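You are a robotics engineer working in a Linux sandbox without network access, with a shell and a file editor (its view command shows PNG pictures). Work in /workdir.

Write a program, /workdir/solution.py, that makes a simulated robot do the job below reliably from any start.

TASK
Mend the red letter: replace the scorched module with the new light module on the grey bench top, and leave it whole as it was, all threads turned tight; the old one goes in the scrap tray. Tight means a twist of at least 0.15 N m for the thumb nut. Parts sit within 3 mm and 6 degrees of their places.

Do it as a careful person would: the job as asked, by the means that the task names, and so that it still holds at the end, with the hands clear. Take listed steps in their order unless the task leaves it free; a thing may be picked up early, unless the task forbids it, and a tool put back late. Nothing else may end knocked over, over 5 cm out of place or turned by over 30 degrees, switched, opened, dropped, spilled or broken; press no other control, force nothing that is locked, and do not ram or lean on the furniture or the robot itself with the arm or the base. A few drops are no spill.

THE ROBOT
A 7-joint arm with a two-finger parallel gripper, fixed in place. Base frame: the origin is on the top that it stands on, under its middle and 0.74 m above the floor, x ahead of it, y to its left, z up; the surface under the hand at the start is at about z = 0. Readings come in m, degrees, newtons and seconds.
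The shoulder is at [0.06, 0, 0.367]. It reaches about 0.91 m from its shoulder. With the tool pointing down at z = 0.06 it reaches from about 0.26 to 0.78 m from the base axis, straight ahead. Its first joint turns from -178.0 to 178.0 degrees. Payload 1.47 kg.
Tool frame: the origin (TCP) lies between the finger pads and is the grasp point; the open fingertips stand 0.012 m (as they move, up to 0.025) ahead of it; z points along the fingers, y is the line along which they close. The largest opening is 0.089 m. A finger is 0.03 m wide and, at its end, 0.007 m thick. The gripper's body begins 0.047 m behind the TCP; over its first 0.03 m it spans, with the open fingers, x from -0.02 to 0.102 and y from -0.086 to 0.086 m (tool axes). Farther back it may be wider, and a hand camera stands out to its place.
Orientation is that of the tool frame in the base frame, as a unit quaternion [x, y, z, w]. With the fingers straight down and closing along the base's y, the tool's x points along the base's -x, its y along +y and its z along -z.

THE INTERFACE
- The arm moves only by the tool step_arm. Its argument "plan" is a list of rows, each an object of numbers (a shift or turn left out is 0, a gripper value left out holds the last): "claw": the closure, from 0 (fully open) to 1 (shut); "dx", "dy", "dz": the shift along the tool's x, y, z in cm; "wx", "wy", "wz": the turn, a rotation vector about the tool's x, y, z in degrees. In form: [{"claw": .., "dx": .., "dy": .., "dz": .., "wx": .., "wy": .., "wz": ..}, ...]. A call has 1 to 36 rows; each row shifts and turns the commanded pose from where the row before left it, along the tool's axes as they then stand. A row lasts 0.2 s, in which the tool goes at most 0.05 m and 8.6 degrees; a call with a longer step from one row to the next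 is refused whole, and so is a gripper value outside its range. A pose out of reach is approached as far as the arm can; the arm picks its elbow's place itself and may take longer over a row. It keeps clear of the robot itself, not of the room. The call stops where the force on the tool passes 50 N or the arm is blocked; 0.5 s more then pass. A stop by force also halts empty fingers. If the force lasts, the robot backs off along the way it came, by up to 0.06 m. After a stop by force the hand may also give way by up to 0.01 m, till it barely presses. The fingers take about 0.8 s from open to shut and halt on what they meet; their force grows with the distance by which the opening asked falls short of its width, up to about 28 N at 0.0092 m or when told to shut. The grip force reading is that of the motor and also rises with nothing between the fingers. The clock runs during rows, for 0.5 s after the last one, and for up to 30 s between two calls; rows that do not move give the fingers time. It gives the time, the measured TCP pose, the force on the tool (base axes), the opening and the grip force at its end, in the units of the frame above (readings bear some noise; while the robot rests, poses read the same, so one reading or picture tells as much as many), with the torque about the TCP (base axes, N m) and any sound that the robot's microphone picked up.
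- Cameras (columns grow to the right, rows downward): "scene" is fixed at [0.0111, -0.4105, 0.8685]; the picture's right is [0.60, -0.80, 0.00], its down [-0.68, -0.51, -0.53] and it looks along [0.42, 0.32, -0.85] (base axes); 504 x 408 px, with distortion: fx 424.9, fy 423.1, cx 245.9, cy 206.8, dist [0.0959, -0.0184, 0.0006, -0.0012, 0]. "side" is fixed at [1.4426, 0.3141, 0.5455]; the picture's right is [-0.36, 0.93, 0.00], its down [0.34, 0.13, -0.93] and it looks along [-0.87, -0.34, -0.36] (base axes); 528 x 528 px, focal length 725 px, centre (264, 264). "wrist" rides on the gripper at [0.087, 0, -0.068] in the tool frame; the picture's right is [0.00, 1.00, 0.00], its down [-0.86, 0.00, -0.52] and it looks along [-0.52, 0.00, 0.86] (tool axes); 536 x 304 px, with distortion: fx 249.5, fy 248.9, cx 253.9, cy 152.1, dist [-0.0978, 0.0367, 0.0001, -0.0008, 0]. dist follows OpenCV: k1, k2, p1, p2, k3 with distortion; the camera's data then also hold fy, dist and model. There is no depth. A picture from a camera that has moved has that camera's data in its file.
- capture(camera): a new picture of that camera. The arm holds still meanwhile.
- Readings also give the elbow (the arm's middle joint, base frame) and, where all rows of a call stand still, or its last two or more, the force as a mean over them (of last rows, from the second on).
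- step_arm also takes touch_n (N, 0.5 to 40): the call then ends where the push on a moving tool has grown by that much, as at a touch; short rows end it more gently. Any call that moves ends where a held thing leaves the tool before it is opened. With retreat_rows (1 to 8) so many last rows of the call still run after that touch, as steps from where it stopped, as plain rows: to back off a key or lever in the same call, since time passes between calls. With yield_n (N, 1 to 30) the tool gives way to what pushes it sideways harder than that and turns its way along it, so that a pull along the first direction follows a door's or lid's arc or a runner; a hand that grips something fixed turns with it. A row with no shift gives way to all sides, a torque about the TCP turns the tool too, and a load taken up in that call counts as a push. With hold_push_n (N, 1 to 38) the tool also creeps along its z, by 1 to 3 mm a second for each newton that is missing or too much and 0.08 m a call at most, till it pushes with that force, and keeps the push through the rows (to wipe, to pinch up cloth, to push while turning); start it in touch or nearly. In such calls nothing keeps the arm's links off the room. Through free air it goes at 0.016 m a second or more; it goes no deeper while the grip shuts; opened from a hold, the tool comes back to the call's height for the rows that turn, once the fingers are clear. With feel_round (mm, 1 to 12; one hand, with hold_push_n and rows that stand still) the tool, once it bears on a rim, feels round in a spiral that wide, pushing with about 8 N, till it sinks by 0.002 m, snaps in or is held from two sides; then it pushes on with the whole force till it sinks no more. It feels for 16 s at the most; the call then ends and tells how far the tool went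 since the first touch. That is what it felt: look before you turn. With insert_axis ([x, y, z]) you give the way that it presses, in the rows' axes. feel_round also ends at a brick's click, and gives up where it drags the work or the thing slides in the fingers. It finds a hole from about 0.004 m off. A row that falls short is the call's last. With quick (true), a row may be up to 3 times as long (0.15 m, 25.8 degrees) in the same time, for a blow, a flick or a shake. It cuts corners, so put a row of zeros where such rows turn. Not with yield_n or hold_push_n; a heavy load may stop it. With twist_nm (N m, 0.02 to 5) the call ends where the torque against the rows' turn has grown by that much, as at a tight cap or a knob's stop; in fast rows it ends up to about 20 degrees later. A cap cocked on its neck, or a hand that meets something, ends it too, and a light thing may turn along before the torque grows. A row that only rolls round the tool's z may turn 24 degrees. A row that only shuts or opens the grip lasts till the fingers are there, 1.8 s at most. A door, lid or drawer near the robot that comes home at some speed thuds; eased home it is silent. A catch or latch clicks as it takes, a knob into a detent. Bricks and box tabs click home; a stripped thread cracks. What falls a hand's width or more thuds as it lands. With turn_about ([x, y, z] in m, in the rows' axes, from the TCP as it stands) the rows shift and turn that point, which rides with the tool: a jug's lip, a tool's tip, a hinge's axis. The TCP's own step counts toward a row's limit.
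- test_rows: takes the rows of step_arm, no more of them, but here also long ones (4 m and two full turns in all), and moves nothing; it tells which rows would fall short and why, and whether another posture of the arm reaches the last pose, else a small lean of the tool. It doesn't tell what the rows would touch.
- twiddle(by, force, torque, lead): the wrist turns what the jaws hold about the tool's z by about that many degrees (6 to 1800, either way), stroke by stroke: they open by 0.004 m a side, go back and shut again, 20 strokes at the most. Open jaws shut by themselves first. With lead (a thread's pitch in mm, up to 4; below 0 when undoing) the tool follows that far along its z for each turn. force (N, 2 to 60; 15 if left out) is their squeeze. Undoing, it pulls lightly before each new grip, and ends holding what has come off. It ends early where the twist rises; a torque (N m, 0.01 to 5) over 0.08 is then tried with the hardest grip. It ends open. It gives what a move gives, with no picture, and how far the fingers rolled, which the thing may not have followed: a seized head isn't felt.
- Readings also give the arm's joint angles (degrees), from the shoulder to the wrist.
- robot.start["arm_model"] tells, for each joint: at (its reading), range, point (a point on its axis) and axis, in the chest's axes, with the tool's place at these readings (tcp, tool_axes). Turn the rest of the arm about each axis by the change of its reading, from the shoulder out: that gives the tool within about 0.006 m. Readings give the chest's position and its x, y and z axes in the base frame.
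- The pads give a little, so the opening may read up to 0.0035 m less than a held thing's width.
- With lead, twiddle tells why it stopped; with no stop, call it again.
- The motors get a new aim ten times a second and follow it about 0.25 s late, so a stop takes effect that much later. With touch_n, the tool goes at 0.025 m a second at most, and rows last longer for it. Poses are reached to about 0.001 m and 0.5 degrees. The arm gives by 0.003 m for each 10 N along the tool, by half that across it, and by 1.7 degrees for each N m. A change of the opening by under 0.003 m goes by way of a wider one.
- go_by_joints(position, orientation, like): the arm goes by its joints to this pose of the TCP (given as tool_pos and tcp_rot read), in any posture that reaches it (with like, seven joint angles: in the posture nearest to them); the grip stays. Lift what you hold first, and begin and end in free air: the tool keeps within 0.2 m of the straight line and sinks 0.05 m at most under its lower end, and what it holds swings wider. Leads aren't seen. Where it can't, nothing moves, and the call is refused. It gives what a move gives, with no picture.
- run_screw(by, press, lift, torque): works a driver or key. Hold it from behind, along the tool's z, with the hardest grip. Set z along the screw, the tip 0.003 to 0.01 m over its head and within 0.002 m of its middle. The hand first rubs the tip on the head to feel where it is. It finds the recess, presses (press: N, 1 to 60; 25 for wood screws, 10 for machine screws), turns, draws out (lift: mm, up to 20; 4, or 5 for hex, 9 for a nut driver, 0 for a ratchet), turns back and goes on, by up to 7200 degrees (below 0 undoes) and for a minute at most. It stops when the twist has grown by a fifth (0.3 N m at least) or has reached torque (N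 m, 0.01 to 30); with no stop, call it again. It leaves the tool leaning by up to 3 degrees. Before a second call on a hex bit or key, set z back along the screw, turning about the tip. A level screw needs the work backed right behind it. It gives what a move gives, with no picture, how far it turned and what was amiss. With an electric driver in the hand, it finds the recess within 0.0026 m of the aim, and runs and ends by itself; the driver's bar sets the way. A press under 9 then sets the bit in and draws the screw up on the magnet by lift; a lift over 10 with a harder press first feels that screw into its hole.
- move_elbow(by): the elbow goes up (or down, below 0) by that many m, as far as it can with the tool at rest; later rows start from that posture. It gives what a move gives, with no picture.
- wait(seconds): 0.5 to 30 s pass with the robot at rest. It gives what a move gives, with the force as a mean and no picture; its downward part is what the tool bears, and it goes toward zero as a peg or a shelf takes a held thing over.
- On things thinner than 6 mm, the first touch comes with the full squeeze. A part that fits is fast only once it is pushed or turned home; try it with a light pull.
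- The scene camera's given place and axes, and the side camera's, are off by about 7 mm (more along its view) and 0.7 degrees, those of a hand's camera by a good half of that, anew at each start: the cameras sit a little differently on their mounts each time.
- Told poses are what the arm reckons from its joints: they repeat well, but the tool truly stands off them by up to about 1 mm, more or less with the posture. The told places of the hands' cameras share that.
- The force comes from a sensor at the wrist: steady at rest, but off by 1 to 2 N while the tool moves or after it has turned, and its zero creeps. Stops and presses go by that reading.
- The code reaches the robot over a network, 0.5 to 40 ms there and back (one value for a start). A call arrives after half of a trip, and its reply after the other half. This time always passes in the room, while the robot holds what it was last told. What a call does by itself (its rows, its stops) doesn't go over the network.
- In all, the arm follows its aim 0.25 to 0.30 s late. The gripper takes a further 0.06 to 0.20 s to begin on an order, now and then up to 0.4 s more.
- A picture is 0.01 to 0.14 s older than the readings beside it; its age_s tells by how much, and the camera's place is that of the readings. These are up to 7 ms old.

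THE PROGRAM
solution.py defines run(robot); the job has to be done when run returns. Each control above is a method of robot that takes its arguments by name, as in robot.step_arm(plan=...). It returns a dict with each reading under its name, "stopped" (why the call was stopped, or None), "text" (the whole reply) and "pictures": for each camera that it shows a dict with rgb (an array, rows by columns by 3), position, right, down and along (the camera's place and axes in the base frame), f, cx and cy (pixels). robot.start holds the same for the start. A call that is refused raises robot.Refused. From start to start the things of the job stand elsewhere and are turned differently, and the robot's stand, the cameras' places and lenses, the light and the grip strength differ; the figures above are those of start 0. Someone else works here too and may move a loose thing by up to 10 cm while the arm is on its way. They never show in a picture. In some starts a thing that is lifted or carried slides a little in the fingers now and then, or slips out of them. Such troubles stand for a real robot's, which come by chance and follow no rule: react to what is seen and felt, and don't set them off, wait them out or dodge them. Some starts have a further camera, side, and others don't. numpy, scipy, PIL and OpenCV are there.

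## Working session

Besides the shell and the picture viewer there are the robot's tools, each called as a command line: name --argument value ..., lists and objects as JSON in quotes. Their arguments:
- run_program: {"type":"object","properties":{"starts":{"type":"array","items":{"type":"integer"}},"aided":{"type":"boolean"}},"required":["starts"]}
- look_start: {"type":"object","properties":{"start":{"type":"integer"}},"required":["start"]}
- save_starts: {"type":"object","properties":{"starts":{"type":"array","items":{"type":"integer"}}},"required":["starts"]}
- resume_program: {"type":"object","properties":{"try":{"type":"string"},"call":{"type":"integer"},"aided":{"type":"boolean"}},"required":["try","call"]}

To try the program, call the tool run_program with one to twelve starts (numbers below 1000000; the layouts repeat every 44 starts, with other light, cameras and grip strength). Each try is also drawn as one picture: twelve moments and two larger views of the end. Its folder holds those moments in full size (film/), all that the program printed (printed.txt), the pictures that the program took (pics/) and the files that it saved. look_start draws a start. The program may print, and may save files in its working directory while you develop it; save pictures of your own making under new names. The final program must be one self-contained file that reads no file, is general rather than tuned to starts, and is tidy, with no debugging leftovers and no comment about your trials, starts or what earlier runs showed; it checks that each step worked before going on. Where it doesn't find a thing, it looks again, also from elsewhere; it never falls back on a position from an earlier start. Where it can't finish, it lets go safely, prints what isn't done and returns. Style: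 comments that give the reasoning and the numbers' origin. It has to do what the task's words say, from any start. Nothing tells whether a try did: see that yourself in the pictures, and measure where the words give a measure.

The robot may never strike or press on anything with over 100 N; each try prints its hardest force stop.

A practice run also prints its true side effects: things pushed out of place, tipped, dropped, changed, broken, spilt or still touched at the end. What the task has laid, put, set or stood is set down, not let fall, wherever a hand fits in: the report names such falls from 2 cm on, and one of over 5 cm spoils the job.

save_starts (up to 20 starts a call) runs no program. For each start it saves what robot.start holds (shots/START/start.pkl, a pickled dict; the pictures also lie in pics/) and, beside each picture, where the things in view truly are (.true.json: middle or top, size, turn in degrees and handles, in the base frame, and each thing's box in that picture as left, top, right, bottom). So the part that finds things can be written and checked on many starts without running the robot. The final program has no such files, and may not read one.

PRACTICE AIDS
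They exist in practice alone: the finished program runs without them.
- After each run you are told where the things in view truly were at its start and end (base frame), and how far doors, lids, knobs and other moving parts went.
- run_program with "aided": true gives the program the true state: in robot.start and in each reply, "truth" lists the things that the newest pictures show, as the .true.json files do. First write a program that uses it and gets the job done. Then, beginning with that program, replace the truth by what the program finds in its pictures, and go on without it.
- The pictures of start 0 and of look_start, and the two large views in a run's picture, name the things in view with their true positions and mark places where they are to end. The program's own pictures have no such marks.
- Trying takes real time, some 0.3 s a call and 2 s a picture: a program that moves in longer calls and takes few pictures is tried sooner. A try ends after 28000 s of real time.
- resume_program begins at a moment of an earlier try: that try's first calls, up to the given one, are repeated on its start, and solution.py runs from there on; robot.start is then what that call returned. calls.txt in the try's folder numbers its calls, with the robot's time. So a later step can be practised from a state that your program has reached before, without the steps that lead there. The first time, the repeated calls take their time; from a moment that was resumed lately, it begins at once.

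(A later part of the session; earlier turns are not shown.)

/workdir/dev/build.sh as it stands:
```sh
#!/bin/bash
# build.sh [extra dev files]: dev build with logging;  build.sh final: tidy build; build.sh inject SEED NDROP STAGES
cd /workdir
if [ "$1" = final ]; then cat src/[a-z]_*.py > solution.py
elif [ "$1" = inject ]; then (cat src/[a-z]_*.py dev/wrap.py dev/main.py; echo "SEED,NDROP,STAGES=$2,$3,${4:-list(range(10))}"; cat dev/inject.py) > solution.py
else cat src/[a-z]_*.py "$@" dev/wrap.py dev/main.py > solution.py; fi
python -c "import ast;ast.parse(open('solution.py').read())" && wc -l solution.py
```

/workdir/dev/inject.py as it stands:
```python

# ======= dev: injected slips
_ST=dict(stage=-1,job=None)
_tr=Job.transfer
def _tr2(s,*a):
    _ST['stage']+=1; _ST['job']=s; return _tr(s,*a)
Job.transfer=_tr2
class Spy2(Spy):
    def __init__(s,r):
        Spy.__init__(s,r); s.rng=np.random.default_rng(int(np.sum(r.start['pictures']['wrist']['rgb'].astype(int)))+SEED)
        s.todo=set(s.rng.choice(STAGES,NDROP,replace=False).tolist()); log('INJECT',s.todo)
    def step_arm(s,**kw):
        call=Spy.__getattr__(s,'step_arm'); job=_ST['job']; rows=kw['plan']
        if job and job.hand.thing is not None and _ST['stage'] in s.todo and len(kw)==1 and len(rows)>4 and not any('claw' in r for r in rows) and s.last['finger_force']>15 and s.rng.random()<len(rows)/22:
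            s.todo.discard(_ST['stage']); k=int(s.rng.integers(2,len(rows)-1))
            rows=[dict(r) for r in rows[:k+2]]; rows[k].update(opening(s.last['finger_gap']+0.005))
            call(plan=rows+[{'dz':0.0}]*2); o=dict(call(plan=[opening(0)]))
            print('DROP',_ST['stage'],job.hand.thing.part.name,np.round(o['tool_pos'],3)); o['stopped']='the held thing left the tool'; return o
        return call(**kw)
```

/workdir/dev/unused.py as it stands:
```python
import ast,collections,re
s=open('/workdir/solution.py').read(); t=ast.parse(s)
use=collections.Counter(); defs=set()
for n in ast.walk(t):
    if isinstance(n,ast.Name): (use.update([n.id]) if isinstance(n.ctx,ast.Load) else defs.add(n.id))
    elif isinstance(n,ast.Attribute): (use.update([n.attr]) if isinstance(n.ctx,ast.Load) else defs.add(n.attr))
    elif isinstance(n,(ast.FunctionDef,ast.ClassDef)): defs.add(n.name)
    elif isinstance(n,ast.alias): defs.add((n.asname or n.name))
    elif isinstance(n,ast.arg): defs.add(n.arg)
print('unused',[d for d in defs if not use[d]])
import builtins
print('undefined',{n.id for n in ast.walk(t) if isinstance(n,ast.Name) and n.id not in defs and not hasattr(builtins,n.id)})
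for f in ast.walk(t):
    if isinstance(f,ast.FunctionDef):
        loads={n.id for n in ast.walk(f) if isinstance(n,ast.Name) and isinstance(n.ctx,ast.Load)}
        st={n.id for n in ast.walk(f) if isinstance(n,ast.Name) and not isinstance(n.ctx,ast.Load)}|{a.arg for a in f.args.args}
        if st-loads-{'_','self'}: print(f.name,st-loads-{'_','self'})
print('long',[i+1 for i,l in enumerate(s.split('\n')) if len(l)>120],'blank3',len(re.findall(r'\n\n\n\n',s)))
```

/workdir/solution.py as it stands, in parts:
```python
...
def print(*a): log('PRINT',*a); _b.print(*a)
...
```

```bash
cd /workdir && dev/build.sh final && python dev/unused.py; cp solution.py dev/solution_final_candidate2.py; python -c "
for s in [37005,38020,39034,40005,41018,42031,43001,44014,45028,46041,47010,48024]: print(s, s%44, end=' | ')"
```

```text
2223 solution.py
unused ['__init__', 'run', '_']
undefined {'further', 'trouble'}
long [] blank3 0
37005 1 | 38020 4 | 39034 6 | 40005 9 | 41018 10 | 42031 11 | 43001 13 | 44014 14 | 45028 16 | 46041 17 | 47010 18 | 48024 20 | 
```

run_program --starts '[37005,38020,39034,40005,41018,42031,43001,44014,45028,46041,47010,48024]'

```text
start 37005: the program ran to its end; ended at 864 s after 482 calls; force stops 0; side effects: none; picture: runs/043_start37005/film.png
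truly, at the start (base frame, m): light module middle [0.091, -0.156, 0.008], turned 16.0 degrees; letter shell middle [0.356, -0.115, 0.03], turned 180.0 degrees; thumb nut middle [0.404, -0.197, 0.057], turned 180.0 degrees; thumb nut middle [0.302, -0.041, 0.057], turned 180.0 degrees; scrap tray top [0.632, -0.114, 0.004], turned -174.0 degrees; letter plaque middle [0.357, -0.115, 0.03], turned 180.0 degrees; scrap tray middle [0.632, -0.114, 0.013], turned -174.0 degrees; leaflet middle [0.437, -0.374, 0.133], turned -176.0 degrees
truly, at the end (base frame, m): light module middle [0.404, -0.154, 0.021], turned -90.0 degrees; light module middle [0.404, -0.097, 0.021], turned 90.0 degrees; light module middle [0.401, -0.042, 0.021], turned 180.0 degrees; light module middle [0.346, -0.042, 0.021], turned 180.0 degrees; reflector plate middle [0.356, -0.116, 0.026], turned 180.0 degrees; letter shell middle [0.356, -0.116, 0.03], turned -180.0 degrees; thumb nut middle [0.404, -0.198, 0.057], turned 59.0 degrees; thumb nut middle [0.302, -0.042, 0.057], turned -7.0 degrees; scorched module middle [0.633, -0.113, 0.012], turned -84.0 degrees; scrap tray top [0.632, -0.114, 0.004], turned -174.0 degrees; letter plaque middle [0.358, -0.116, 0.03], turned 180.0 degrees; leaflet middle [0.437, -0.374, 0.133], turned -176.0 degrees; scrap tray middle [0.632, -0.114, 0.013], turned -174.0 degrees
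The letter is mended.

start 38020: the program ran to its end; ended at 914 s after 506 calls; force stops 0; side effects: none; picture: runs/043_start38020/film.png
truly, at the start (base frame, m): light module middle [0.018, -0.304, 0.008], turned 167.0 degrees; letter shell middle [0.256, -0.215, 0.03], turned 180.0 degrees; thumb nut middle [0.304, -0.297, 0.057], turned 180.0 degrees; thumb nut middle [0.202, -0.141, 0.057], turned 180.0 degrees; scrap tray top [0.513, -0.236, 0.004], turned 165.0 degrees; leaflet middle [0.283, -0.487, 0.133], turned -180.0 degrees; letter plaque middle [0.257, -0.215, 0.03], turned 180.0 degrees
truly, at the end (base frame, m): light module middle [0.304, -0.197, 0.021], turned 90.0 degrees; letter shell middle [0.258, -0.216, 0.03], turned 180.0 degrees; thumb nut middle [0.305, -0.297, 0.057], turned 50.0 degrees; thumb nut middle [0.203, -0.141, 0.057], turned -37.0 degrees; scorched module middle [0.515, -0.238, 0.012], turned -137.0 degrees; scrap tray top [0.513, -0.236, 0.004], turned 165.0 degrees; letter plaque middle [0.258, -0.215, 0.03], turned -180.0 degrees; leaflet middle [0.283, -0.487, 0.133], turned -180.0 degrees; scrap tray middle [0.513, -0.236, 0.013], turned 165.0 degrees
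The letter is mended.

start 39034: the program ran to its end; ended at 921 s after 525 calls; force stops 0; side effects: none; picture: runs/043_start39034/film.png
truly, at the start (base frame, m): light module middle [0.062, -0.262, 0.008], turned 119.0 degrees; letter shell middle [0.256, -0.215, 0.03], turned 180.0 degrees; thumb nut middle [0.304, -0.297, 0.057], turned 180.0 degrees; thumb nut middle [0.202, -0.141, 0.057], turned 180.0 degrees; scrap tray top [0.554, -0.183, 0.004], turned 166.0 degrees; scrap tray middle [0.554, -0.183, 0.013], turned 166.0 degrees; letter plaque middle [0.257, -0.215, 0.03], turned 180.0 degrees; leaflet middle [0.289, -0.464, 0.133], turned -177.0 degrees
truly, at the end (base frame, m): light module middle [0.303, -0.196, 0.021], turned -90.0 degrees; letter shell middle [0.256, -0.214, 0.03], turned 180.0 degrees; thumb nut middle [0.303, -0.296, 0.057], turned 74.0 degrees; thumb nut middle [0.201, -0.14, 0.057], turned 158.0 degrees; scorched module middle [0.555, -0.182, 0.012], turned -135.0 degrees; scrap tray top [0.554, -0.183, 0.004], turned 166.0 degrees; letter plaque middle [0.256, -0.214, 0.03], turned 180.0 degrees; leaflet middle [0.289, -0.464, 0.133], turned -177.0 degrees; scrap tray middle [0.554, -0.183, 0.013], turned 166.0 degrees
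The letter is mended.

start 40005: the program ran to its end; ended at 746 s after 420 calls; force stops 0; side effects: none; picture: runs/043_start40005/film.png
truly, at the start (base frame, m): light module middle [0.293, 0.139, 0.008], turned -155.0 degrees; letter shell middle [0.315, 0.356, 0.03], turned -90.0 degrees; thumb nut middle [0.397, 0.404, 0.057], turned -90.0 degrees; thumb nut middle [0.241, 0.302, 0.057], turned -90.0 degrees; scrap tray top [0.292, 0.606, 0.004], turned -112.0 degrees; letter plaque middle [0.315, 0.358, 0.03], turned -90.0 degrees; leaflet middle [0.574, 0.29, 0.133], turned -92.0 degrees; scrap tray middle [0.292, 0.606, 0.013], turned -112.0 degrees
truly, at the end (base frame, m): light module middle [0.299, 0.404, 0.021], turned 179.0 degrees; letter shell middle [0.318, 0.357, 0.03], turned -91.0 degrees; thumb nut middle [0.4, 0.403, 0.057], turned 167.0 degrees; thumb nut middle [0.242, 0.303, 0.057], turned 165.0 degrees; scorched module middle [0.294, 0.605, 0.012], turned -22.0 degrees; scrap tray top [0.292, 0.606, 0.004], turned -112.0 degrees; letter plaque middle [0.317, 0.358, 0.03], turned -91.0 degrees; leaflet middle [0.574, 0.29, 0.133], turned -92.0 degrees; scrap tray middle [0.292, 0.606, 0.013], turned -112.0 degrees
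The letter is mended.

start 41018: the program ran to its end; ended at 750 s after 427 calls; force stops 0; side effects: none; picture: runs/043_start41018/film.png
truly, at the start (base frame, m): light module middle [0.001, -0.393, 0.008], turned 91.0 degrees; letter shell middle [0.206, -0.315, 0.03], turned 180.0 degrees; thumb nut middle [0.254, -0.397, 0.057], turned 180.0 degrees; thumb nut middle [0.152, -0.241, 0.057], turned 180.0 degrees; scrap tray top [0.472, -0.15, 0.004], turned 177.0 degrees; letter plaque middle [0.207, -0.315, 0.03], turned 180.0 degrees; leaflet middle [0.178, -0.567, 0.133], turned 177.0 degrees
truly, at the end (base frame, m): light module middle [0.252, -0.293, 0.021], turned -90.0 degrees; letter shell middle [0.205, -0.312, 0.03], turned -180.0 degrees; thumb nut middle [0.252, -0.393, 0.057], turned 77.0 degrees; thumb nut middle [0.15, -0.237, 0.057], turned 75.0 degrees; scorched module middle [0.472, -0.153, 0.012], turned -123.0 degrees; scrap tray top [0.472, -0.15, 0.004], turned 177.0 degrees; letter plaque middle [0.205, -0.311, 0.03], turned 180.0 degrees; leaflet middle [0.178, -0.567, 0.133], turned 177.0 degrees; scrap tray middle [0.472, -0.15, 0.013], turned 177.0 degrees
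The letter is mended.

start 42031: the program ran to its end; ended at 858 s after 476 calls; force stops 0; side effects: none; picture: runs/043_start42031/film.png
truly, at the start (base frame, m): light module middle [0.058, -0.167, 0.008], turned -7.0 degrees; letter shell middle [0.306, -0.165, 0.03], turned 180.0 degrees; thumb nut middle [0.354, -0.247, 0.057], turned 180.0 degrees; thumb nut middle [0.252, -0.091, 0.057], turned 180.0 degrees; scrap tray top [0.619, -0.055, 0.004], turned -177.0 degrees; leaflet middle [0.274, -0.425, 0.133], turned 174.0 degrees; letter plaque middle [0.307, -0.165, 0.03], turned 180.0 degrees
truly, at the end (base frame, m): light module middle [0.351, -0.143, 0.021], turned -91.0 degrees; letter shell middle [0.303, -0.16, 0.03], turned 179.0 degrees; thumb nut middle [0.349, -0.243, 0.057], turned 147.0 degrees; thumb nut middle [0.25, -0.085, 0.057], turned 111.0 degrees; scorched module middle [0.62, -0.055, 0.012], turned -87.0 degrees; scrap tray top [0.619, -0.055, 0.004], turned -177.0 degrees; letter plaque middle [0.304, -0.16, 0.03], turned 179.0 degrees; leaflet middle [0.274, -0.425, 0.133], turned 174.0 degrees; scrap tray middle [0.619, -0.055, 0.013], turned -177.0 degrees
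The letter is mended.

start 43001: the program ran to its end; ended at 744 s after 426 calls; force stops 0; side effects: none; picture: runs/043_start43001/film.png
truly, at the start (base frame, m): light module middle [0.118, -0.265, 0.008], turned -50.0 degrees; letter shell middle [0.306, -0.215, 0.03], turned 180.0 degrees; thumb nut middle [0.354, -0.297, 0.057], turned 180.0 degrees; thumb nut middle [0.252, -0.141, 0.057], turned 180.0 degrees; scrap tray top [0.617, -0.302, 0.004], turned 157.0 degrees; letter plaque middle [0.307, -0.215, 0.03], turned 180.0 degrees; leaflet middle [0.425, -0.488, 0.133], turned -179.0 degrees; scrap tray middle [0.617, -0.302, 0.013], turned 157.0 degrees
truly, at the end (base frame, m): light module middle [0.351, -0.196, 0.021], turned 91.0 degrees; letter shell middle [0.305, -0.216, 0.03], turned -179.0 degrees; thumb nut middle [0.353, -0.297, 0.057], turned 78.0 degrees; thumb nut middle [0.249, -0.142, 0.057], turned 135.0 degrees; scorched module middle [0.617, -0.303, 0.012], turned 37.0 degrees; scrap tray top [0.617, -0.302, 0.004], turned 157.0 degrees; letter plaque middle [0.305, -0.215, 0.03], turned -179.0 degrees; leaflet middle [0.425, -0.488, 0.133], turned -179.0 degrees; scrap tray middle [0.617, -0.302, 0.013], turned 157.0 degrees
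The letter is mended.

start 44014: the program ran to its end; ended at 330 s after 167 calls; force stops 0; side effects: none; picture: runs/043_start44014/film.png
truly, at the start (base frame, m): light module middle [0.055, -0.315, 0.008], turned -174.0 degrees; letter shell middle [0.306, -0.315, 0.03], turned 180.0 degrees; thumb nut middle [0.354, -0.397, 0.057], turned 180.0 degrees; thumb nut middle [0.252, -0.241, 0.057], turned 180.0 degrees; scrap tray top [0.578, -0.348, 0.004], turned 152.0 degrees; letter plaque middle [0.307, -0.315, 0.03], turned 180.0 degrees; leaflet middle [0.405, -0.558, 0.133], turned 179.0 degrees
truly, at the end (base frame, m): light module middle [0.353, -0.352, 0.021], turned -90.0 degrees; light module middle [0.055, -0.315, 0.008], turned -174.0 degrees; light module middle [0.349, -0.24, 0.021], turned 180.0 degrees; light module middle [0.294, -0.24, 0.021], turned 180.0 degrees; reflector plate middle [0.305, -0.314, 0.026], turned 180.0 degrees; letter shell middle [0.453, -0.046, 0.02], turned 58.0 degrees; thumb nut middle [0.28, -0.375, 0.017], turned 93.0 degrees; thumb nut middle [0.241, -0.339, 0.017], turned 91.0 degrees; scorched module middle [0.353, -0.296, 0.021], turned -90.0 degrees; scrap tray top [0.578, -0.348, 0.004], turned 152.0 degrees; letter plaque middle [0.307, -0.314, 0.03], turned 180.0 degrees; scrap tray middle [0.578, -0.348, 0.013], turned 152.0 degrees; leaflet middle [0.405, -0.558, 0.133], turned 179.0 degrees
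Stopped, because the arm has no room for the move. Not done: take off the shell; take off the reflector plate; put the scorched module in the scrap tray; fit the new module; put back the reflector plate; put back the shell; screw the first thumb nut tight; screw the second thumb nut tight; check the finished letter.

start 45028: the program ran to its end; ended at 802 s after 455 calls; force stops 0; side effects: none; picture: runs/043_start45028/film.png
truly, at the start (base frame, m): light module middle [0.142, -0.29, 0.008], turned 37.0 degrees; letter shell middle [0.306, -0.265, 0.03], turned 180.0 degrees; thumb nut middle [0.354, -0.347, 0.057], turned 180.0 degrees; thumb nut middle [0.252, -0.191, 0.057], turned 180.0 degrees; scrap tray top [0.654, -0.119, 0.004], turned -143.0 degrees; scrap tray middle [0.654, -0.119, 0.013], turned -143.0 degrees; letter plaque middle [0.307, -0.265, 0.03], turned 180.0 degrees
truly, at the end (base frame, m): light module middle [0.353, -0.245, 0.021], turned 91.0 degrees; letter shell middle [0.306, -0.264, 0.03], turned -179.0 degrees; thumb nut middle [0.354, -0.345, 0.057], turned 78.0 degrees; thumb nut middle [0.25, -0.19, 0.057], turned 46.0 degrees; scorched module middle [0.655, -0.12, 0.012], turned -112.0 degrees; scrap tray top [0.654, -0.119, 0.004], turned -143.0 degrees; letter plaque middle [0.307, -0.263, 0.03], turned -179.0 degrees; leaflet middle [0.393, -0.522, 0.133], turned 177.0 degrees; scrap tray middle [0.654, -0.119, 0.013], turned -143.0 degrees
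The letter is mended.

start 46041: the program ran to its end; ended at 922 s after 524 calls; force stops 0; side effects: none; picture: runs/043_start46041/film.png
truly, at the start (base frame, m): light module middle [0.054, -0.282, 0.008], turned -138.0 degrees; letter shell middle [0.206, -0.265, 0.03], turned -180.0 degrees; thumb nut middle [0.254, -0.347, 0.057], turned 180.0 degrees; thumb nut middle [0.152, -0.191, 0.057], turned 180.0 degrees; scrap tray top [0.488, -0.339, 0.004], turned 167.0 degrees; leaflet middle [0.111, -0.524, 0.133], turned 175.0 degrees; letter plaque middle [0.208, -0.265, 0.03], turned -180.0 degrees; scrap tray middle [0.488, -0.339, 0.013], turned 167.0 degrees
truly, at the end (base frame, m): light module middle [0.25, -0.245, 0.021], turned -90.0 degrees; letter shell middle [0.201, -0.262, 0.03], turned 179.0 degrees; thumb nut middle [0.25, -0.345, 0.057], turned 37.0 degrees; thumb nut middle [0.149, -0.188, 0.057], turned 173.0 degrees; scorched module middle [0.486, -0.34, 0.012], turned -131.0 degrees; scrap tray top [0.488, -0.339, 0.004], turned 167.0 degrees; letter plaque middle [0.204, -0.263, 0.03], turned 180.0 degrees; leaflet middle [0.111, -0.524, 0.133], turned 175.0 degrees; scrap tray middle [0.488, -0.339, 0.013], turned 167.0 degrees
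The letter is mended.

start 47010: the program ran to its end; ended at 784 s after 420 calls; force stops 0; side effects: none; picture: runs/043_start47010/film.png
truly, at the start (base frame, m): light module middle [0.425, -0.049, 0.008], turned 5.0 degrees; letter shell middle [0.306, -0.315, 0.03], turned -180.0 degrees; thumb nut middle [0.354, -0.397, 0.057], turned 180.0 degrees; thumb nut middle [0.252, -0.241, 0.057], turned 180.0 degrees; scrap tray top [0.589, -0.162, 0.004], turned 146.0 degrees; scrap tray middle [0.589, -0.162, 0.013], turned 146.0 degrees; letter plaque middle [0.308, -0.315, 0.03], turned -180.0 degrees
truly, at the end (base frame, m): light module middle [0.353, -0.295, 0.021], turned 91.0 degrees; letter shell middle [0.305, -0.313, 0.03], turned -179.0 degrees; thumb nut middle [0.354, -0.395, 0.057], turned 78.0 degrees; thumb nut middle [0.25, -0.24, 0.057], turned 80.0 degrees; scorched module middle [0.589, -0.162, 0.012], turned -124.0 degrees; scrap tray top [0.589, -0.162, 0.004], turned 146.0 degrees; letter plaque middle [0.307, -0.313, 0.03], turned -179.0 degrees; leaflet middle [0.253, -0.567, 0.133], turned -177.0 degrees; scrap tray middle [0.589, -0.162, 0.013], turned 146.0 degrees
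The letter is mended.

start 48024: the program ran to its end; ended at 737 s after 416 calls; force stops 0; side effects: none; picture: runs/043_start48024/film.png
truly, at the start (base frame, m): light module middle [0.257, 0.187, 0.008], turned -54.0 degrees; letter shell middle [0.315, 0.356, 0.03], turned -90.0 degrees; thumb nut middle [0.397, 0.404, 0.057], turned -90.0 degrees; thumb nut middle [0.241, 0.302, 0.057], turned -90.0 degrees; scrap tray top [0.3, 0.623, 0.004], turned -85.0 degrees; leaflet middle [0.592, 0.347, 0.133], turned -91.0 degrees; letter plaque middle [0.315, 0.358, 0.03], turned -90.0 degrees
truly, at the end (base frame, m): light module middle [0.298, 0.404, 0.021], turned 0.0 degrees; letter shell middle [0.316, 0.357, 0.03], turned -90.0 degrees; thumb nut middle [0.398, 0.405, 0.057], turned 166.0 degrees; thumb nut middle [0.242, 0.302, 0.057], turned 164.0 degrees; scorched module middle [0.3, 0.622, 0.012], turned -26.0 degrees; scrap tray top [0.3, 0.623, 0.004], turned -85.0 degrees; letter plaque middle [0.316, 0.358, 0.03], turned -90.0 degrees; leaflet middle [0.592, 0.347, 0.133], turned -91.0 degrees; scrap tray middle [0.3, 0.623, 0.013], turned -85.0 degrees
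The letter is mended.
```

View /workdir/runs/043_start44014/film.png

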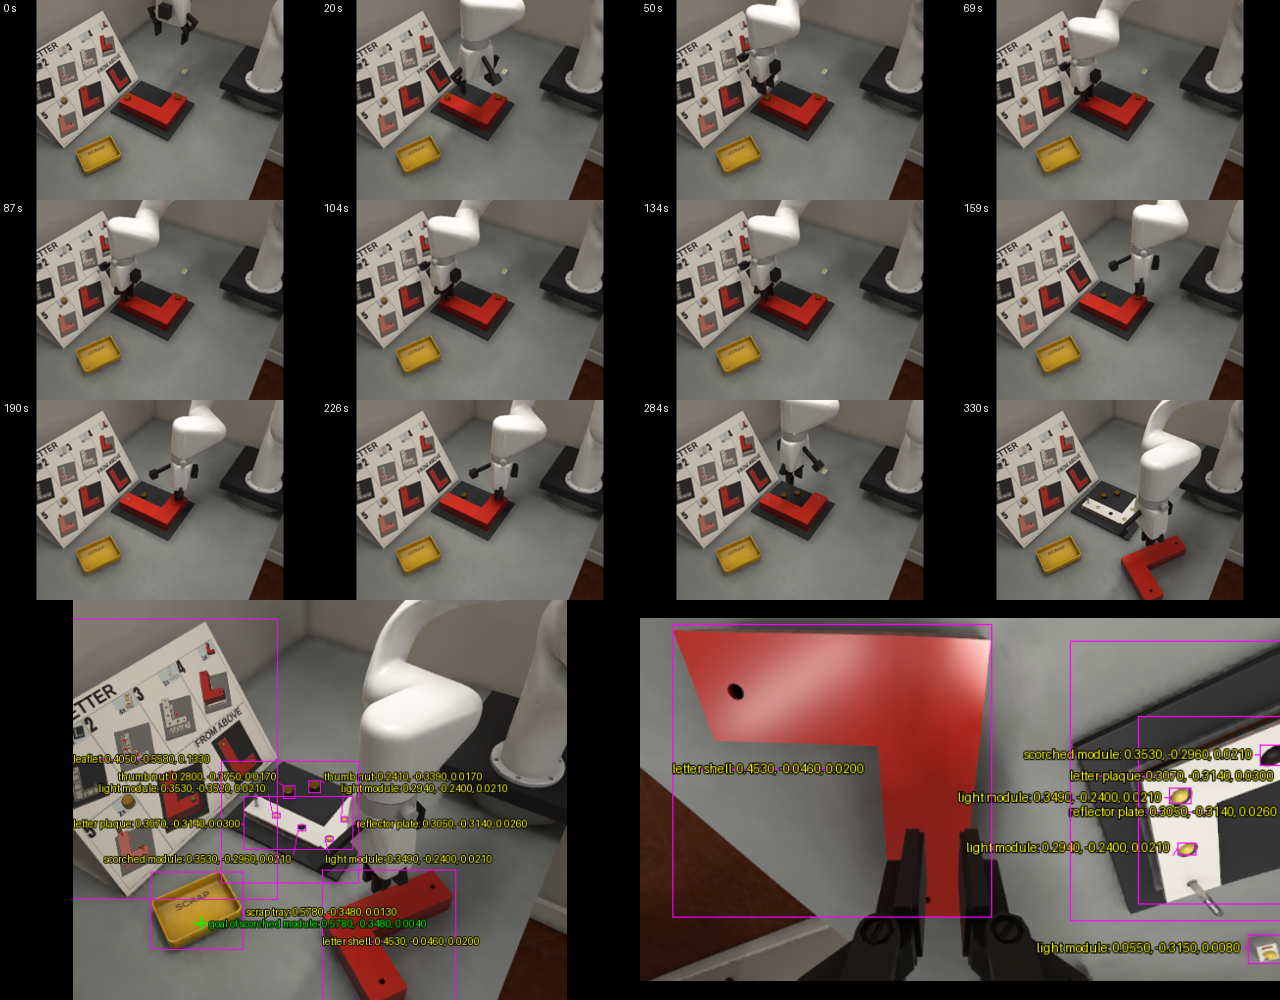

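```bash
cd /workdir && tail -50 runs/043_start44014/calls.txt | cut -c1-260; ls runs/043_start44014 runs/043_start44014/pics
```

```text
118 249.8 s step_arm
119 251.8 s step_arm
120 251.9 s test_rows
121 251.9 s capture
122 253.1 s step_arm
123 255.0 s step_arm
124 257.1 s step_arm
125 258.2 s step_arm
126 259.8 s step_arm
127 259.8 s capture
128 261.2 s step_arm
129 269.0 s step_arm
130 270.8 s step_arm
131 270.8 s capture
132 274.4 s step_arm
133 274.4 s capture
134 278.0 s step_arm
135 278.0 s capture
136 281.6 s step_arm
137 281.6 s capture
138 284.1 s step_arm
139 284.1 s capture
140 285.8 s step_arm
141 288.1 s step_arm
142 288.1 s test_rows
143 288.1 s capture
144 289.3 s step_arm
145 291.6 s step_arm
146 293.3 s step_arm
147 294.0 s step_arm
148 294.0 s capture
149 296.6 s step_arm
150 298.2 s step_arm
151 301.5 s step_arm
152 301.6 s test_rows
153 301.6 s capture
154 302.8 s step_arm
155 304.7 s step_arm
156 305.9 s step_arm
157 307.4 s step_arm
158 312.4 s step_arm
159 312.4 s test_rows
160 312.5 s capture
161 313.7 s step_arm
162 315.8 s step_arm
163 316.9 s step_arm
164 318.4 s step_arm
165 327.6 s step_arm
166 328.8 s step_arm
167 330.3 s step_arm
runs/043_start44014:
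calls.txt
film
film.png
pics
printed.txt
solution.py

runs/043_start44014/pics:
000_scene.json
000_scene.png
000_side.json
000_side.png
000_wrist.json
000_wrist.png
003_wrist.json
003_wrist.png
006_wrist.json
006_wrist.png
008_wrist.json
008_wrist.png
011_wrist.json
011_wrist.png
013_wrist.json
013_wrist.png
016_wrist.json
016_wrist.png
018_wrist.json
018_wrist.png
021_wrist.json
021_wrist.png
023_wrist.json
023_wrist.png
026_wrist.json
026_wrist.png
028_wrist.json
028_wrist.png
031_wrist.json
031_wrist.png
033_wrist.json
033_wrist.png
038_wrist.json
038_wrist.png
091_wrist.json
091_wrist.png
098_wrist.json
098_wrist.png
101_wrist.json
101_wrist.png
105_wrist.json
105_wrist.png
152_wrist.json
152_wrist.png
158_wrist.json
158_wrist.png
163_wrist.json
163_wrist.png
165_wrist.json
165_wrist.png
167_wrist.json
167_wrist.png
169_wrist.json
169_wrist.png
172_wrist.json
172_wrist.png
176_wrist.json
176_wrist.png
181_wrist.json
181_wrist.png
187_wrist.json
187_wrist.png
194_wrist.json
194_wrist.png
```

```bash
cd /workdir && cat src/e_body.py src/e_room.py; cat dev/wrap.py dev/main.py
```

```text
# ---------------------------------------------------------------- the arm's geometry

SHOULDER = np.array([0.06, 0.0, 0.367])
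# How far the wrist is behind the TCP.
WRIST = 0.245
# The robot's own stand, measured in pictures: the plate under the arm, and the mast on it.
STAND_LOW, STAND_TOP = 0.06, 0.10
STAND = Shape(1).solid(rectangle((-0.14, 0.14), (-0.135, 0.215)), STAND_LOW, STAND_TOP)
MAST, MAST_RADIUS = np.array([-0.095, 0.17]), 0.03
# The arm keeps further off the foot of its column than off the rest.
PEDESTAL_RADIUS, COLUMN_RADIUS, FOOT_RADIUS, FOOT_TOP = 0.115, 0.063, 0.08, 0.15
# The links as balls, sized to where the arm stops itself: the joint that carries the ball,
# its place from that joint with the arm stretched upright, and its radius.
SHOULDER_BALLS = np.array([(1, 0, 0.085, 0, 0.051), (1, 0, 0.075, 0.09, 0.058)])
ARM_BALLS = np.array([(3, 0, -0.025, 0, 0.075),                                 # elbow
                      (4, 0, 0, -0.2, 0.045), (4, 0, 0, -0.11, 0.052),          # forearm
                      (4, 0, -0.065, -0.07, 0.038), (4, 0, -0.087, 0, 0.036),   # its bow
                      (5, 0, 0, 0, 0.045), (5, -0.037, -0.04, 0, 0.038)])       # wrist
# The arm may swing its elbow otherwise than foreseen, which changes all joints but the fourth.
JOINT_MARGINS = np.array([10, 10, 10, 3, 10, 10, 10])
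# Strains up to the first figure leave ample room; beyond the second a move isn't made.
EASY, TOO_TIGHT = 1.0, 9.0
# Joint angles to begin a search from, for a tool straight ahead. Close to the stand only those with
# a rolled forearm reach, as that sets the wrist beside the tool instead of behind it.
# The last is for a tool that leans away from the stand.
POSTURES = np.array([(-swing, 5, swing, 150, roll, 25, 0) for swing, roll in (
    (0, 0), (25, 15), (50, 40), (20, 60), (40, 85), (10, 100), (25, 125), (10, -40), (10, -80), (10, -120))]
    + [(-114, 57, 81, 171, -93, 56, 0), (-65, 34, 83, 173, 94, -34, 0), (-45, 9, 66, 170, 128, -10, 0),
       (-58, 45, 45, 150, -48, 57, 0)], float)


def hand_balls(gap):
    """The hand as balls: x, y, z in the tool's frame, and radius."""
    finger, hinge, knuckle = gap / 2 + 0.010, gap / 2 + 0.028, 0.037 + gap / 3
    return np.array([
        (0, gap / 2, 0.010, 0.016), (0, -gap / 2, 0.010, 0.016),        # fingertips
        (0, finger, -0.015, 0.018), (0, -finger, -0.015, 0.018),
        (0, hinge, -0.030, 0.022), (0, -hinge, -0.030, 0.022),
        (0, knuckle, -0.055, 0.020), (0, -knuckle, -0.055, 0.020),
        (0, 0.020, -0.100, 0.038), (0, -0.020, -0.100, 0.038),          # housing
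        (0, 0, -0.170, 0.042), (0, 0, -WRIST, 0.045),                   # flange and wrist
        (0.088, 0, -0.080, 0.027), (-0.040, 0, -0.100, 0.027)])         # camera, and the box opposite


def bearing(point):
    """Distance and direction of a point from the arm's first axis."""
    x, y = point[:2] - SHOULDER[:2]
    return np.hypot(x, y), np.degrees(np.arctan2(y, x))


def stand_distance(points):
    """How far points are from the robot's fixed parts."""
    ground, z = points[..., :2], points[..., 2]
    off_axis = norm(ground - SHOULDER[:2])
    return np.min([STAND.distance(np.eye(4), points), norm(ground - MAST) - MAST_RADIUS,
                   np.maximum(norm(ground) - PEDESTAL_RADIUS, z - STAND_LOW),
                   np.hypot(np.maximum(off_axis - FOOT_RADIUS, 0), np.maximum(z - FOOT_TOP, 0)),
                   np.hypot(off_axis, np.maximum(z - SHOULDER[2], 0)) - COLUMN_RADIUS], axis=0)


def carried(frames, points):
    """Each point moved by its own frame."""
    return (frames[..., :3, :3] @ points[..., None])[..., 0] + frames[..., :3, 3]


def crowding(margin, wanted):
    """A cost that is 0 with the wanted margin and 10 with none left."""
    return 10 * np.maximum(1 - margin / wanted, 0) ** 2


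class Body:
    """Kinematics for many postures at once, from the model that the robot gives."""

    def __init__(self, start):
        model = start["arm_model"]
        chest = shift(*start["chest position"])
        chest[:3, :3] = np.transpose(start["chest axes"])
        self.limits, self.points = np.array(model["range"]), apply(chest, model["point"])
        self.axes = np.array(model["axis"]) @ chest[:3, :3].T
        self.axes /= norm(self.axes)[:, None]
        tool = shift(*model["tcp"])
        tool[:3, :3] = Rotation.from_matrix(np.transpose(model["tool_axes"])).as_matrix()
        # Restate the model for all joints at 0.
        frames = self.frames(-np.array([model["at"]]))
        self.tool = frames[0, -1] @ chest @ tool
        (self.points,), (self.axes,) = self.lines(frames)

    def frames(self, joints):
        """How each link has moved from where it is with all joints at 0."""
        frames = [np.eye(4)]
        for point, axis, angle in zip(self.points, self.axes, np.radians(joints).T[..., None, None]):
            twist = np.zeros((4, 4))
            twist[:3, :3], twist[:3, 3] = np.cross(np.eye(3), axis), np.cross(point, axis)
            frames.append(frames[-1] @ (np.eye(4) + np.sin(angle) * twist + (1 - np.cos(angle)) * (twist @ twist)))
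        return np.stack(frames[1:], 1)

    def lines(self, frames):
        """Each joint's point and axis."""
        return carried(frames, self.points), (frames[..., :3, :3] @ self.axes[..., None])[..., 0]

    def tools(self, frames):
        return frames[:, -1] @ self.tool

    def joint_effects(self, frames):
        """How each joint moves the tool; a turn counts as a shift on a lever of 0.3 m."""
        points, axes = self.lines(frames)
        return np.concatenate([np.cross(axes, self.tools(frames)[:, None, :3, 3] - points), 0.3 * axes], -1)

    def middles(self, frames, balls):
        links = np.int32(balls[:, 0])
        return carried(frames[:, links], self.points[links] + balls[:, 1:4])

    def follow(self, joints, goals, stride=8):
        """Bring each posture to its goal by the least joint motion, as the arm does in rows.

        No joint turns by more than the stride at a time. Also gives how far each falls short.
        """
        joints, short = np.array(joints), np.full(len(goals), np.inf)
        for _ in range(14):
            moving = np.flatnonzero(short > 0.0003)
            if not len(moving):
                break
            frames = self.frames(joints[moving])
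            tools, aims = self.tools(frames), goals[moving]
            turns = Rotation.from_matrix(aims[:, :3, :3] @ tools[:, :3, :3].transpose(0, 2, 1)).as_rotvec()
            error = np.hstack([aims[:, :3, 3] - tools[:, :3, 3], 0.3 * turns])
            columns = self.joint_effects(frames)
            square = columns.transpose(0, 2, 1) @ columns + 2e-5 * np.eye(6)
            step = np.degrees(columns @ np.linalg.solve(square, error[..., None]))[..., 0]
            joints[moving] += step / np.maximum(1, np.abs(step).max(1, keepdims=True) / stride)
            short[moving] = norm(error)
        return joints, short

    def postures(self, goals):
        """For each goal a spread of postures, with the elbow swung and the forearm rolled either way."""
        kinds = np.vstack([POSTURES, POSTURES * (-1, 1, -1, 1, -1, 1, 1)])
        goals, joints = np.repeat(goals, len(kinds), axis=0), np.tile(kinds, (len(goals), 1))
        joints[:, 0] += [bearing(goal[:3, 3])[1] for goal in goals]
        joints[:, 6] = [yaw_of(tool) - yaw_of(goal) for tool, goal in zip(self.tools(self.frames(joints)), goals)]
        joints, _ = self.follow(joints, goals, 30)
        joints[:, 6] = wrap(joints[:, 6])
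        return joints.reshape(-1, len(kinds), 7)

    def strain(self, joints, hand, room, by_rows=True):
        """How near each posture comes to a joint's end, to the robot itself or to things in the room."""
        frames = self.frames(joints)
        middles = np.hstack([carried(self.tools(frames)[:, None], hand[:, :3]), self.middles(frames, ARM_BALLS)])
        radii = np.append(hand[:, 3], ARM_BALLS[:, 4])
        shoulder = norm(middles[:, :, None] - self.middles(frames, SHOULDER_BALLS)[:, None]) - SHOULDER_BALLS[:, 4]
        itself = np.minimum(stand_distance(middles), shoulder.min(-1))
        spare = (np.minimum(joints - self.limits[:, 0], self.limits[:, 1] - joints) / JOINT_MARGINS).min(1)
        # With upper arm and forearm both upright, the tool can't be leant sideways: a singular posture.
        effects = self.joint_effects(frames)
        weakest = np.sqrt(np.abs(np.linalg.eigvalsh(effects.transpose(0, 2, 1) @ effects)[:, 0]))
        elbow_height = middles[:, len(hand), 2]
        return np.max([crowding(spare, 1), by_rows * crowding(weakest, 0.04), crowding((itself - radii).min(1), 0.02),
                       crowding((room(middles) - radii).min(1) + 0.005, 0.03), crowding(elbow_height - 0.3, 0.22)], 0)

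    def trace(self, joints, paths, hand, room):
        """Follow the paths from one posture, or each from its own.

        Gives their worst strains, their mean strains (with a fine for being too tight), and the last postures.
        """
        worst, mean = np.zeros(len(paths)), np.zeros(len(paths))
        joints, lengths = np.broadcast_to(joints, (len(paths), 7)).copy(), np.array([len(path) for path in paths])
        for k in range(lengths.max()):
            alive = np.flatnonzero((k < lengths) & (worst < 30))
            if len(alive):
                joints[alive], error = self.follow(joints[alive], np.array([paths[i][k] for i in alive]))
                strain = self.strain(joints[alive], hand, room) + 100 * (error > 0.002)
                worst[alive] = np.maximum(worst[alive], strain)
                mean[alive] += strain / lengths[alive]
        return worst, mean + 100 * (worst >= TOO_TIGHT), joints


# ---------------------------------------------------------------- the bench

def plain_patches(view):
    """Number the patches of a picture that are grey and have no edge in them; the rest is 0."""
    logs = np.log(cv2.GaussianBlur(view.rgb, (0, 0), 1.0) + 10)
    slopes = [cv2.Sobel(logs.mean(-1), -1, *order) / 8 for order in ((1, 0), (0, 1))]
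    # Shadows change by under 2 % a pixel, the edge of the leaflet's paper by 5 % or more.
    plain = (np.hypot(*slopes) < 0.022) & (np.ptp(logs, axis=-1) < 0.35)
    plain = cv2.morphologyEx(np.uint8(plain), cv2.MORPH_OPEN, disc(3))
    return cv2.connectedComponents(plain, connectivity=4)[1]


def disc(radius):
    return cv2.getStructuringElement(cv2.MORPH_ELLIPSE, (2 * int(radius) + 1,) * 2)


class Walls:
    """The corner in which the bench stands. Its walls are too plain to be told from the bench's top in
    a picture; they run 0.38 behind the letter's middle and 0.6 to its right, and leave the stand room."""

    def __init__(self, letter):
        self.into_corner = inv(at_height(letter, 0))
        self.corner = np.maximum((0.6, 0.38), apply(self.into_corner, SHOULDER)[:2] + 0.24)

    def distance(self, points):
        return (self.corner - apply(self.into_corner, points)[..., :2]).min(-1)


class Bench:
    """A map round the letter: where the bench is bare, and where tall things may stand."""

    HALF, CELL = 0.7, 0.005
    # The one tall thing is the leaflet, which leans away along the letter's stem at this slope.
    TALL, SLOPE = 0.27, np.radians(62)

    def __init__(self, views, letter, walls):
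        self.letter, self.points = letter, level_grid(letter[:3, 3], self.HALF, self.CELL, 0)
        beside = PLAQUE.distance(letter, self.points)
        bare = np.zeros(beside.shape, bool)
        for view in views:
            # The bench is that plain patch which borders on the plaque.
            seen = view.shows(self.points, [(SHELL, raised(letter, PLAQUE_TOP)), (PLAQUE, letter)])
            columns, rows = np.int32(view.project(self.points[seen]) + 0.5).T
            patches = plain_patches(view)[rows, columns]
            border = patches[(beside[seen] > 0.01) & (beside[seen] < 0.025)]
            bare[seen] |= np.isin(patches, [k for k in np.unique(border) if k and np.mean(border == k) > 0.12])
        under_stand = STAND.distance(shift(z=-STAND_LOW), self.points)
        self.elbow_room = self.depth(bare & (under_stand > 0) & (walls.distance(self.points) > 0))
        # The letter and the stand are known; gaps no wider than the tray hide only low things.
        low = np.uint8(bare | (beside < 0.015) | (under_stand < 0.06))
        low = cv2.morphologyEx(low, cv2.MORPH_CLOSE, disc(0.07 / self.CELL)) > 0
        self.inside_tall = self.depth(~low) - self.depth(low)

    def depth(self, region):
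        return cv2.distanceTransform(np.uint8(region), cv2.DIST_L2, 5) * self.CELL

    def at(self, chart, points):
        cells = np.int32((points[..., :2] - self.points[0, 0, :2]) / self.CELL + 0.5).clip(0, len(chart) - 1)
        return chart[cells[..., 1], cells[..., 0]]

    def distance(self, points):
        """About how far points are from the tall things."""
        z, stem = points[..., 2], self.letter[:3, 1]
        lean = np.maximum(z, 0) / np.tan(self.SLOPE)
        feet = points - np.clip((points - self.letter[:3, 3]) @ stem, -lean, lean)[..., None] * stem
        return np.maximum(-self.at(self.inside_tall, feet) * np.sin(self.SLOPE), z - self.TALL)



# ================= dev only
import pickle, time as _time, builtins as _b, traceback as _tb
np.set_printoptions(precision=2, suppress=True, linewidth=200)
_T0=_time.time(); _LOG=open('log.txt','w')
def log(*a): _b.print('%.0f'%(_time.time()-_T0),*a,file=_LOG,flush=True)
def ps(T): return 'None' if T is None else '(%.1f %.1f %.1f y%.1f t%.1f)'%(*(T[:3,3]*1000),yaw_of(T),min(tilt_of(T),180-tilt_of(T)))
class Spy:
    def __init__(s,r): s.r=r; s.start=r.start; s.Refused=r.Refused; s.n=0; s.truth=r.start.get('truth'); s.last=r.start
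    def __getattr__(s,name):
        def call(**kw):
            try: o=getattr(s.r,name)(**kw)
            except s.Refused as e: log('REFUSED',name,str(e)[:300],np.round(kw.get('like',0)),np.round(kw.get('position',0),3)); raise
            s.n+=1
            if o.get('truth'): s.truth=o['truth']
            if name=='capture':
                d=dict(o['pictures'][kw['camera']]); d.update(truth=o.get('truth'),tool_p=s.last['tool_pos'],tool_R=Rotation.from_quat(s.last['tcp_rot']).as_matrix(),gap=s.last['finger_gap'],cam=kw['camera'])
                pickle.dump(d,open('s_%04d.pkl'%s.n,'wb')); log('#%d cap'%s.n,kw['camera']); return o
            a={k:v for k,v in kw.items() if k not in('plan','orientation','position','like')}
            if 'plan' in kw: a['n']=len(kw['plan'])
            x={k:v for k,v in o.items() if v and k not in ('text','truth','pictures','stops so far','chest position','chest axes','elbow','joint angles','tcp_rot',"joints allow a turn about the tool's z of",'clock','tool_pos','ft_force','mean force','wrist_torque','finger_gap','finger_force') and not k.startswith('stopped in')}
            if 'tool_pos' in o and name!='test_rows':
                s.last=o; T=shift(*o['tool_pos']); T[:3,:3]=Rotation.from_quat(o['tcp_rot']).as_matrix()
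                log('#%d'%s.n,name[:4],' '.join('%s=%s'%kv for kv in a.items()),'t%.0f'%o['clock'],ps(T),'F',o.get('mean force',o['ft_force']),'T',o['wrist_torque'],'g%.1f/%.0f'%(o['finger_gap']*1e3,o['finger_force']),'q',[int(round(q)) for q in o['joint angles']],str(x).replace('the commanded pose now lies on the row','')[:110] if x else '')
            else: log('#%d'%s.n,name,a,str(x)[:400])
            return o
        return call
    def true(s,name):
        return [flat(t['centre'][0],t['centre'][1],t['foot_top_z'][0],t['yaw']) for t in s.truth if t['name']==name and 'centre' in t]
    def tr(s,*names):
        for t in s.truth or []:
            if 'centre' in t and any(n in t['name'] for n in names): log('   T',t['name'],t['centre'],t['yaw'],t['tilt'],t['foot_top_z'])
_fit=fit; _Q=0
def fit(views,shape,guess,*a,**k):
    p,q=_fit(views,shape,guess,*a,**k); _Q or log('   fit',[n for n,v in globals().items() if v is shape],ps(guess),'->',ps(p),'%.2f'%q); return p,q
def _trace(cls,name,fmt=None):
    f=getattr(cls,name)
    def g(self,*a,**k):
        if fmt is None: log('>>',name,*[x.part.name+ps(x.pose if x.seat is not None else None) if hasattr(x,'part') else x.name for x in a if hasattr(x,'part') or hasattr(x,'name')])
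        t=_time.time(); r=f(self,*a,**k)
        if fmt is not None: log('  ',name,fmt(self,a,r),'%.1fs'%(_time.time()-t))
        return r
    setattr(cls,name,g)
_trace(Arm,'plan_rows',lambda s,a,r:'n%d cost %.2f worst %.2f opt %s'%(len(a[0]),*r[:3]))
_trace(Arm,'plan_joints',lambda s,a,r:'cost %.2f worst %.2f opt %d %s'%(*r[:3],np.round(r[4])))
_trace(Part,'search',lambda s,a,r:s.name+' '+' '.join('%.2f%s'%(x,ps(p)) for x,p in r[:3]))
_cal=calibrate
def calibrate(*a):
    m,p=_cal(*a); log('   mount',m[:3,3]*1e3,change(np.eye(4),m)[1],*map(ps,p)); pickle.dump(m,open('mount.pkl','wb')); return m,p

_trace(Arm,'unwind')
for _c in (Job,Hand,Eyes):
    for _n in [n for n,v in vars(_c).items() if type(v).__name__=='function' and not n.startswith('_') and n not in ('on_stud','height_over','look_down','clearance','tool_for','steps','new_grip','confirm','still_there','places_aside','check_hold','open_up','with_room','take_over','places_round')]: _trace(_c,_n)
_run=run
def print(*a): log('PRINT',*a); _b.print(*a)
_blobs=blobs
def blobs(v,m,*a):
    r=_blobs(v,m,*a); log('   blobs',m.__name__,*[np.round(x*1e3) for x in r[:6]]); return r
def _fp(f):
    def g(v,point,solids):
        global _Q; _Q=1; r=f(v,point,solids); _Q=0; log('   fallen',len(v),np.round(point*1e3),ps(r[0]),'tilt %.0f share %.2f'%(tilt_of(r[0]),r[1])); return r
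    return g
SIGNS={k:(c,_fp(f)) for k,(c,f) in SIGNS.items()}
_fl=Eyes.find_loose
def _fl2(s,thing):
    pickle.dump(([([n for n,v in globals().items() if v is sh][0],p) for sh,p in s.scene.solids(thing)],thing.part.name,thing.pose),open('loose_%04d.pkl'%s.arm.robot.n,'wb'))
    _fl(s,thing); log('   FOUND',thing.part.name,ps(thing.pose),'tilt %.0f'%tilt_of(thing.pose),'mid',apply(thing.pose,thing.part.middle)*1e3); s.arm.robot.tr(thing.part.name.replace('red ',''))
Eyes.find_loose=_fl2
_ch=Hand.check_hold
def _ch2(s):
    global _Q; _Q=1; a=s.thing.seat
    try: v=_ch(s)
    finally: _Q=0
    r=s.arm.robot; t=[x for x in r.true(s.thing.part.name.replace('red ','letter ')) if apart(x,s.thing.pose)<0.02] if r.truth else []
    log('   held',s.thing.part.name,'moved',*[np.round(x*k,1) for x,k in zip(change(a,s.thing.seat),(1e3,1))],'share %.2f'%_fit([v],s.thing.part.shape,s.thing.pose,FIXED,2)[1],ps(s.thing.pose),'true',*map(ps,t)); return v
Hand.check_hold=_ch2
_cf=Eyes.confirm
def _cf2(s,v,t):
    global _Q; _Q=1; a=t.pose; r=_cf(s,v,t); _Q=0
    log('   confirm',t.part.name,ps(a),'->',ps(t.pose),'share %.2f'%_fit([v],t.part.shape,t.pose,LEVEL if not r else FIXED,6 if not r else 2,s.scene.solids(t))[1],'' if r else 'UNSEEN'); return r
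Eyes.confirm=_cf2
def run(robot):
    try: _run(globals().get('Spy2',Spy)(robot))
    except Exception: log(_tb.format_exc()); _b.print(_tb.format_exc()[-300:])
    log('END')
```

```bash
cd /workdir && dev/build.sh && python -c "
from PIL import Image
ims=[Image.open('runs/043_start44014/pics/%s_wrist.png'%n) for n in ('176','181','187','194')]
W=Image.new('RGB',(1072,608))
for i,m in enumerate(ims): W.paste(m,((i%2)*536,(i//2)*304))
W.save('/tmp/a.png')"
```

```text
2308 solution.py
```

View /tmp/a.png

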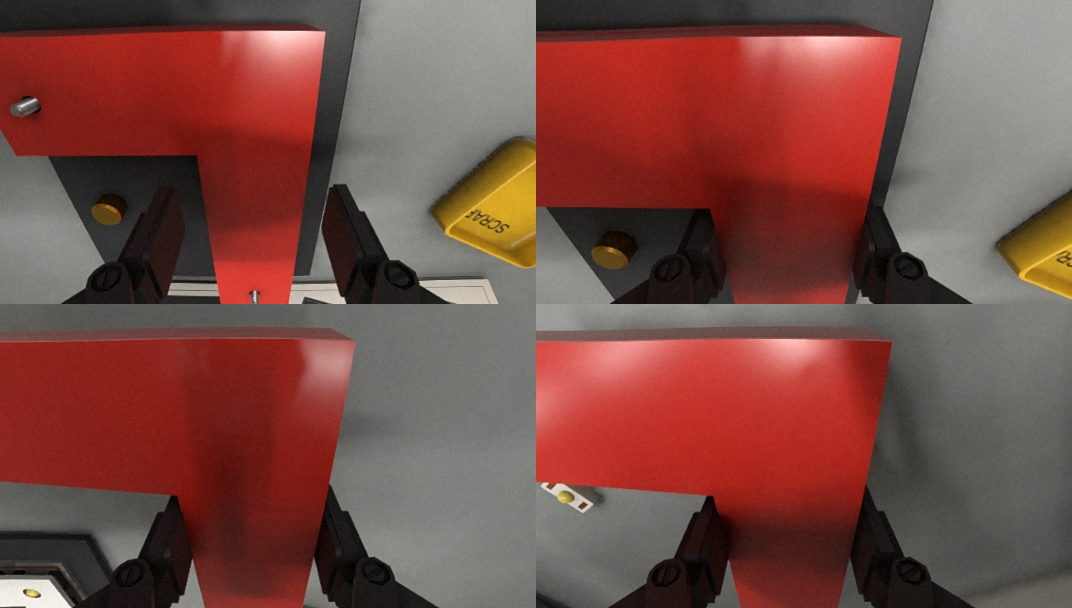

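run_program --starts '[44014]' --aided true

```text
start 44014: the program ran to its end; ended at 758 s after 440 calls; force stops 0; side effects: none; picture: runs/044_start44014/film.png
truly, at the start (base frame, m): light module middle [0.055, -0.315, 0.008], turned -174.0 degrees; letter shell middle [0.306, -0.315, 0.03], turned 180.0 degrees; thumb nut middle [0.354, -0.397, 0.057], turned 180.0 degrees; thumb nut middle [0.252, -0.241, 0.057], turned 180.0 degrees; scrap tray top [0.578, -0.348, 0.004], turned 152.0 degrees; letter plaque middle [0.307, -0.315, 0.03], turned 180.0 degrees; leaflet middle [0.405, -0.558, 0.133], turned 179.0 degrees
truly, at the end (base frame, m): light module middle [0.352, -0.297, 0.021], turned -90.0 degrees; letter shell middle [0.305, -0.315, 0.03], turned -180.0 degrees; thumb nut middle [0.353, -0.396, 0.057], turned 108.0 degrees; thumb nut middle [0.25, -0.241, 0.057], turned 39.0 degrees; scorched module middle [0.579, -0.347, 0.012], turned -147.0 degrees; scrap tray top [0.578, -0.348, 0.004], turned 152.0 degrees; letter plaque middle [0.306, -0.314, 0.03], turned -180.0 degrees; leaflet middle [0.405, -0.558, 0.133], turned 179.0 degrees; scrap tray middle [0.578, -0.348, 0.013], turned 152.0 degrees
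The letter is mended.
```

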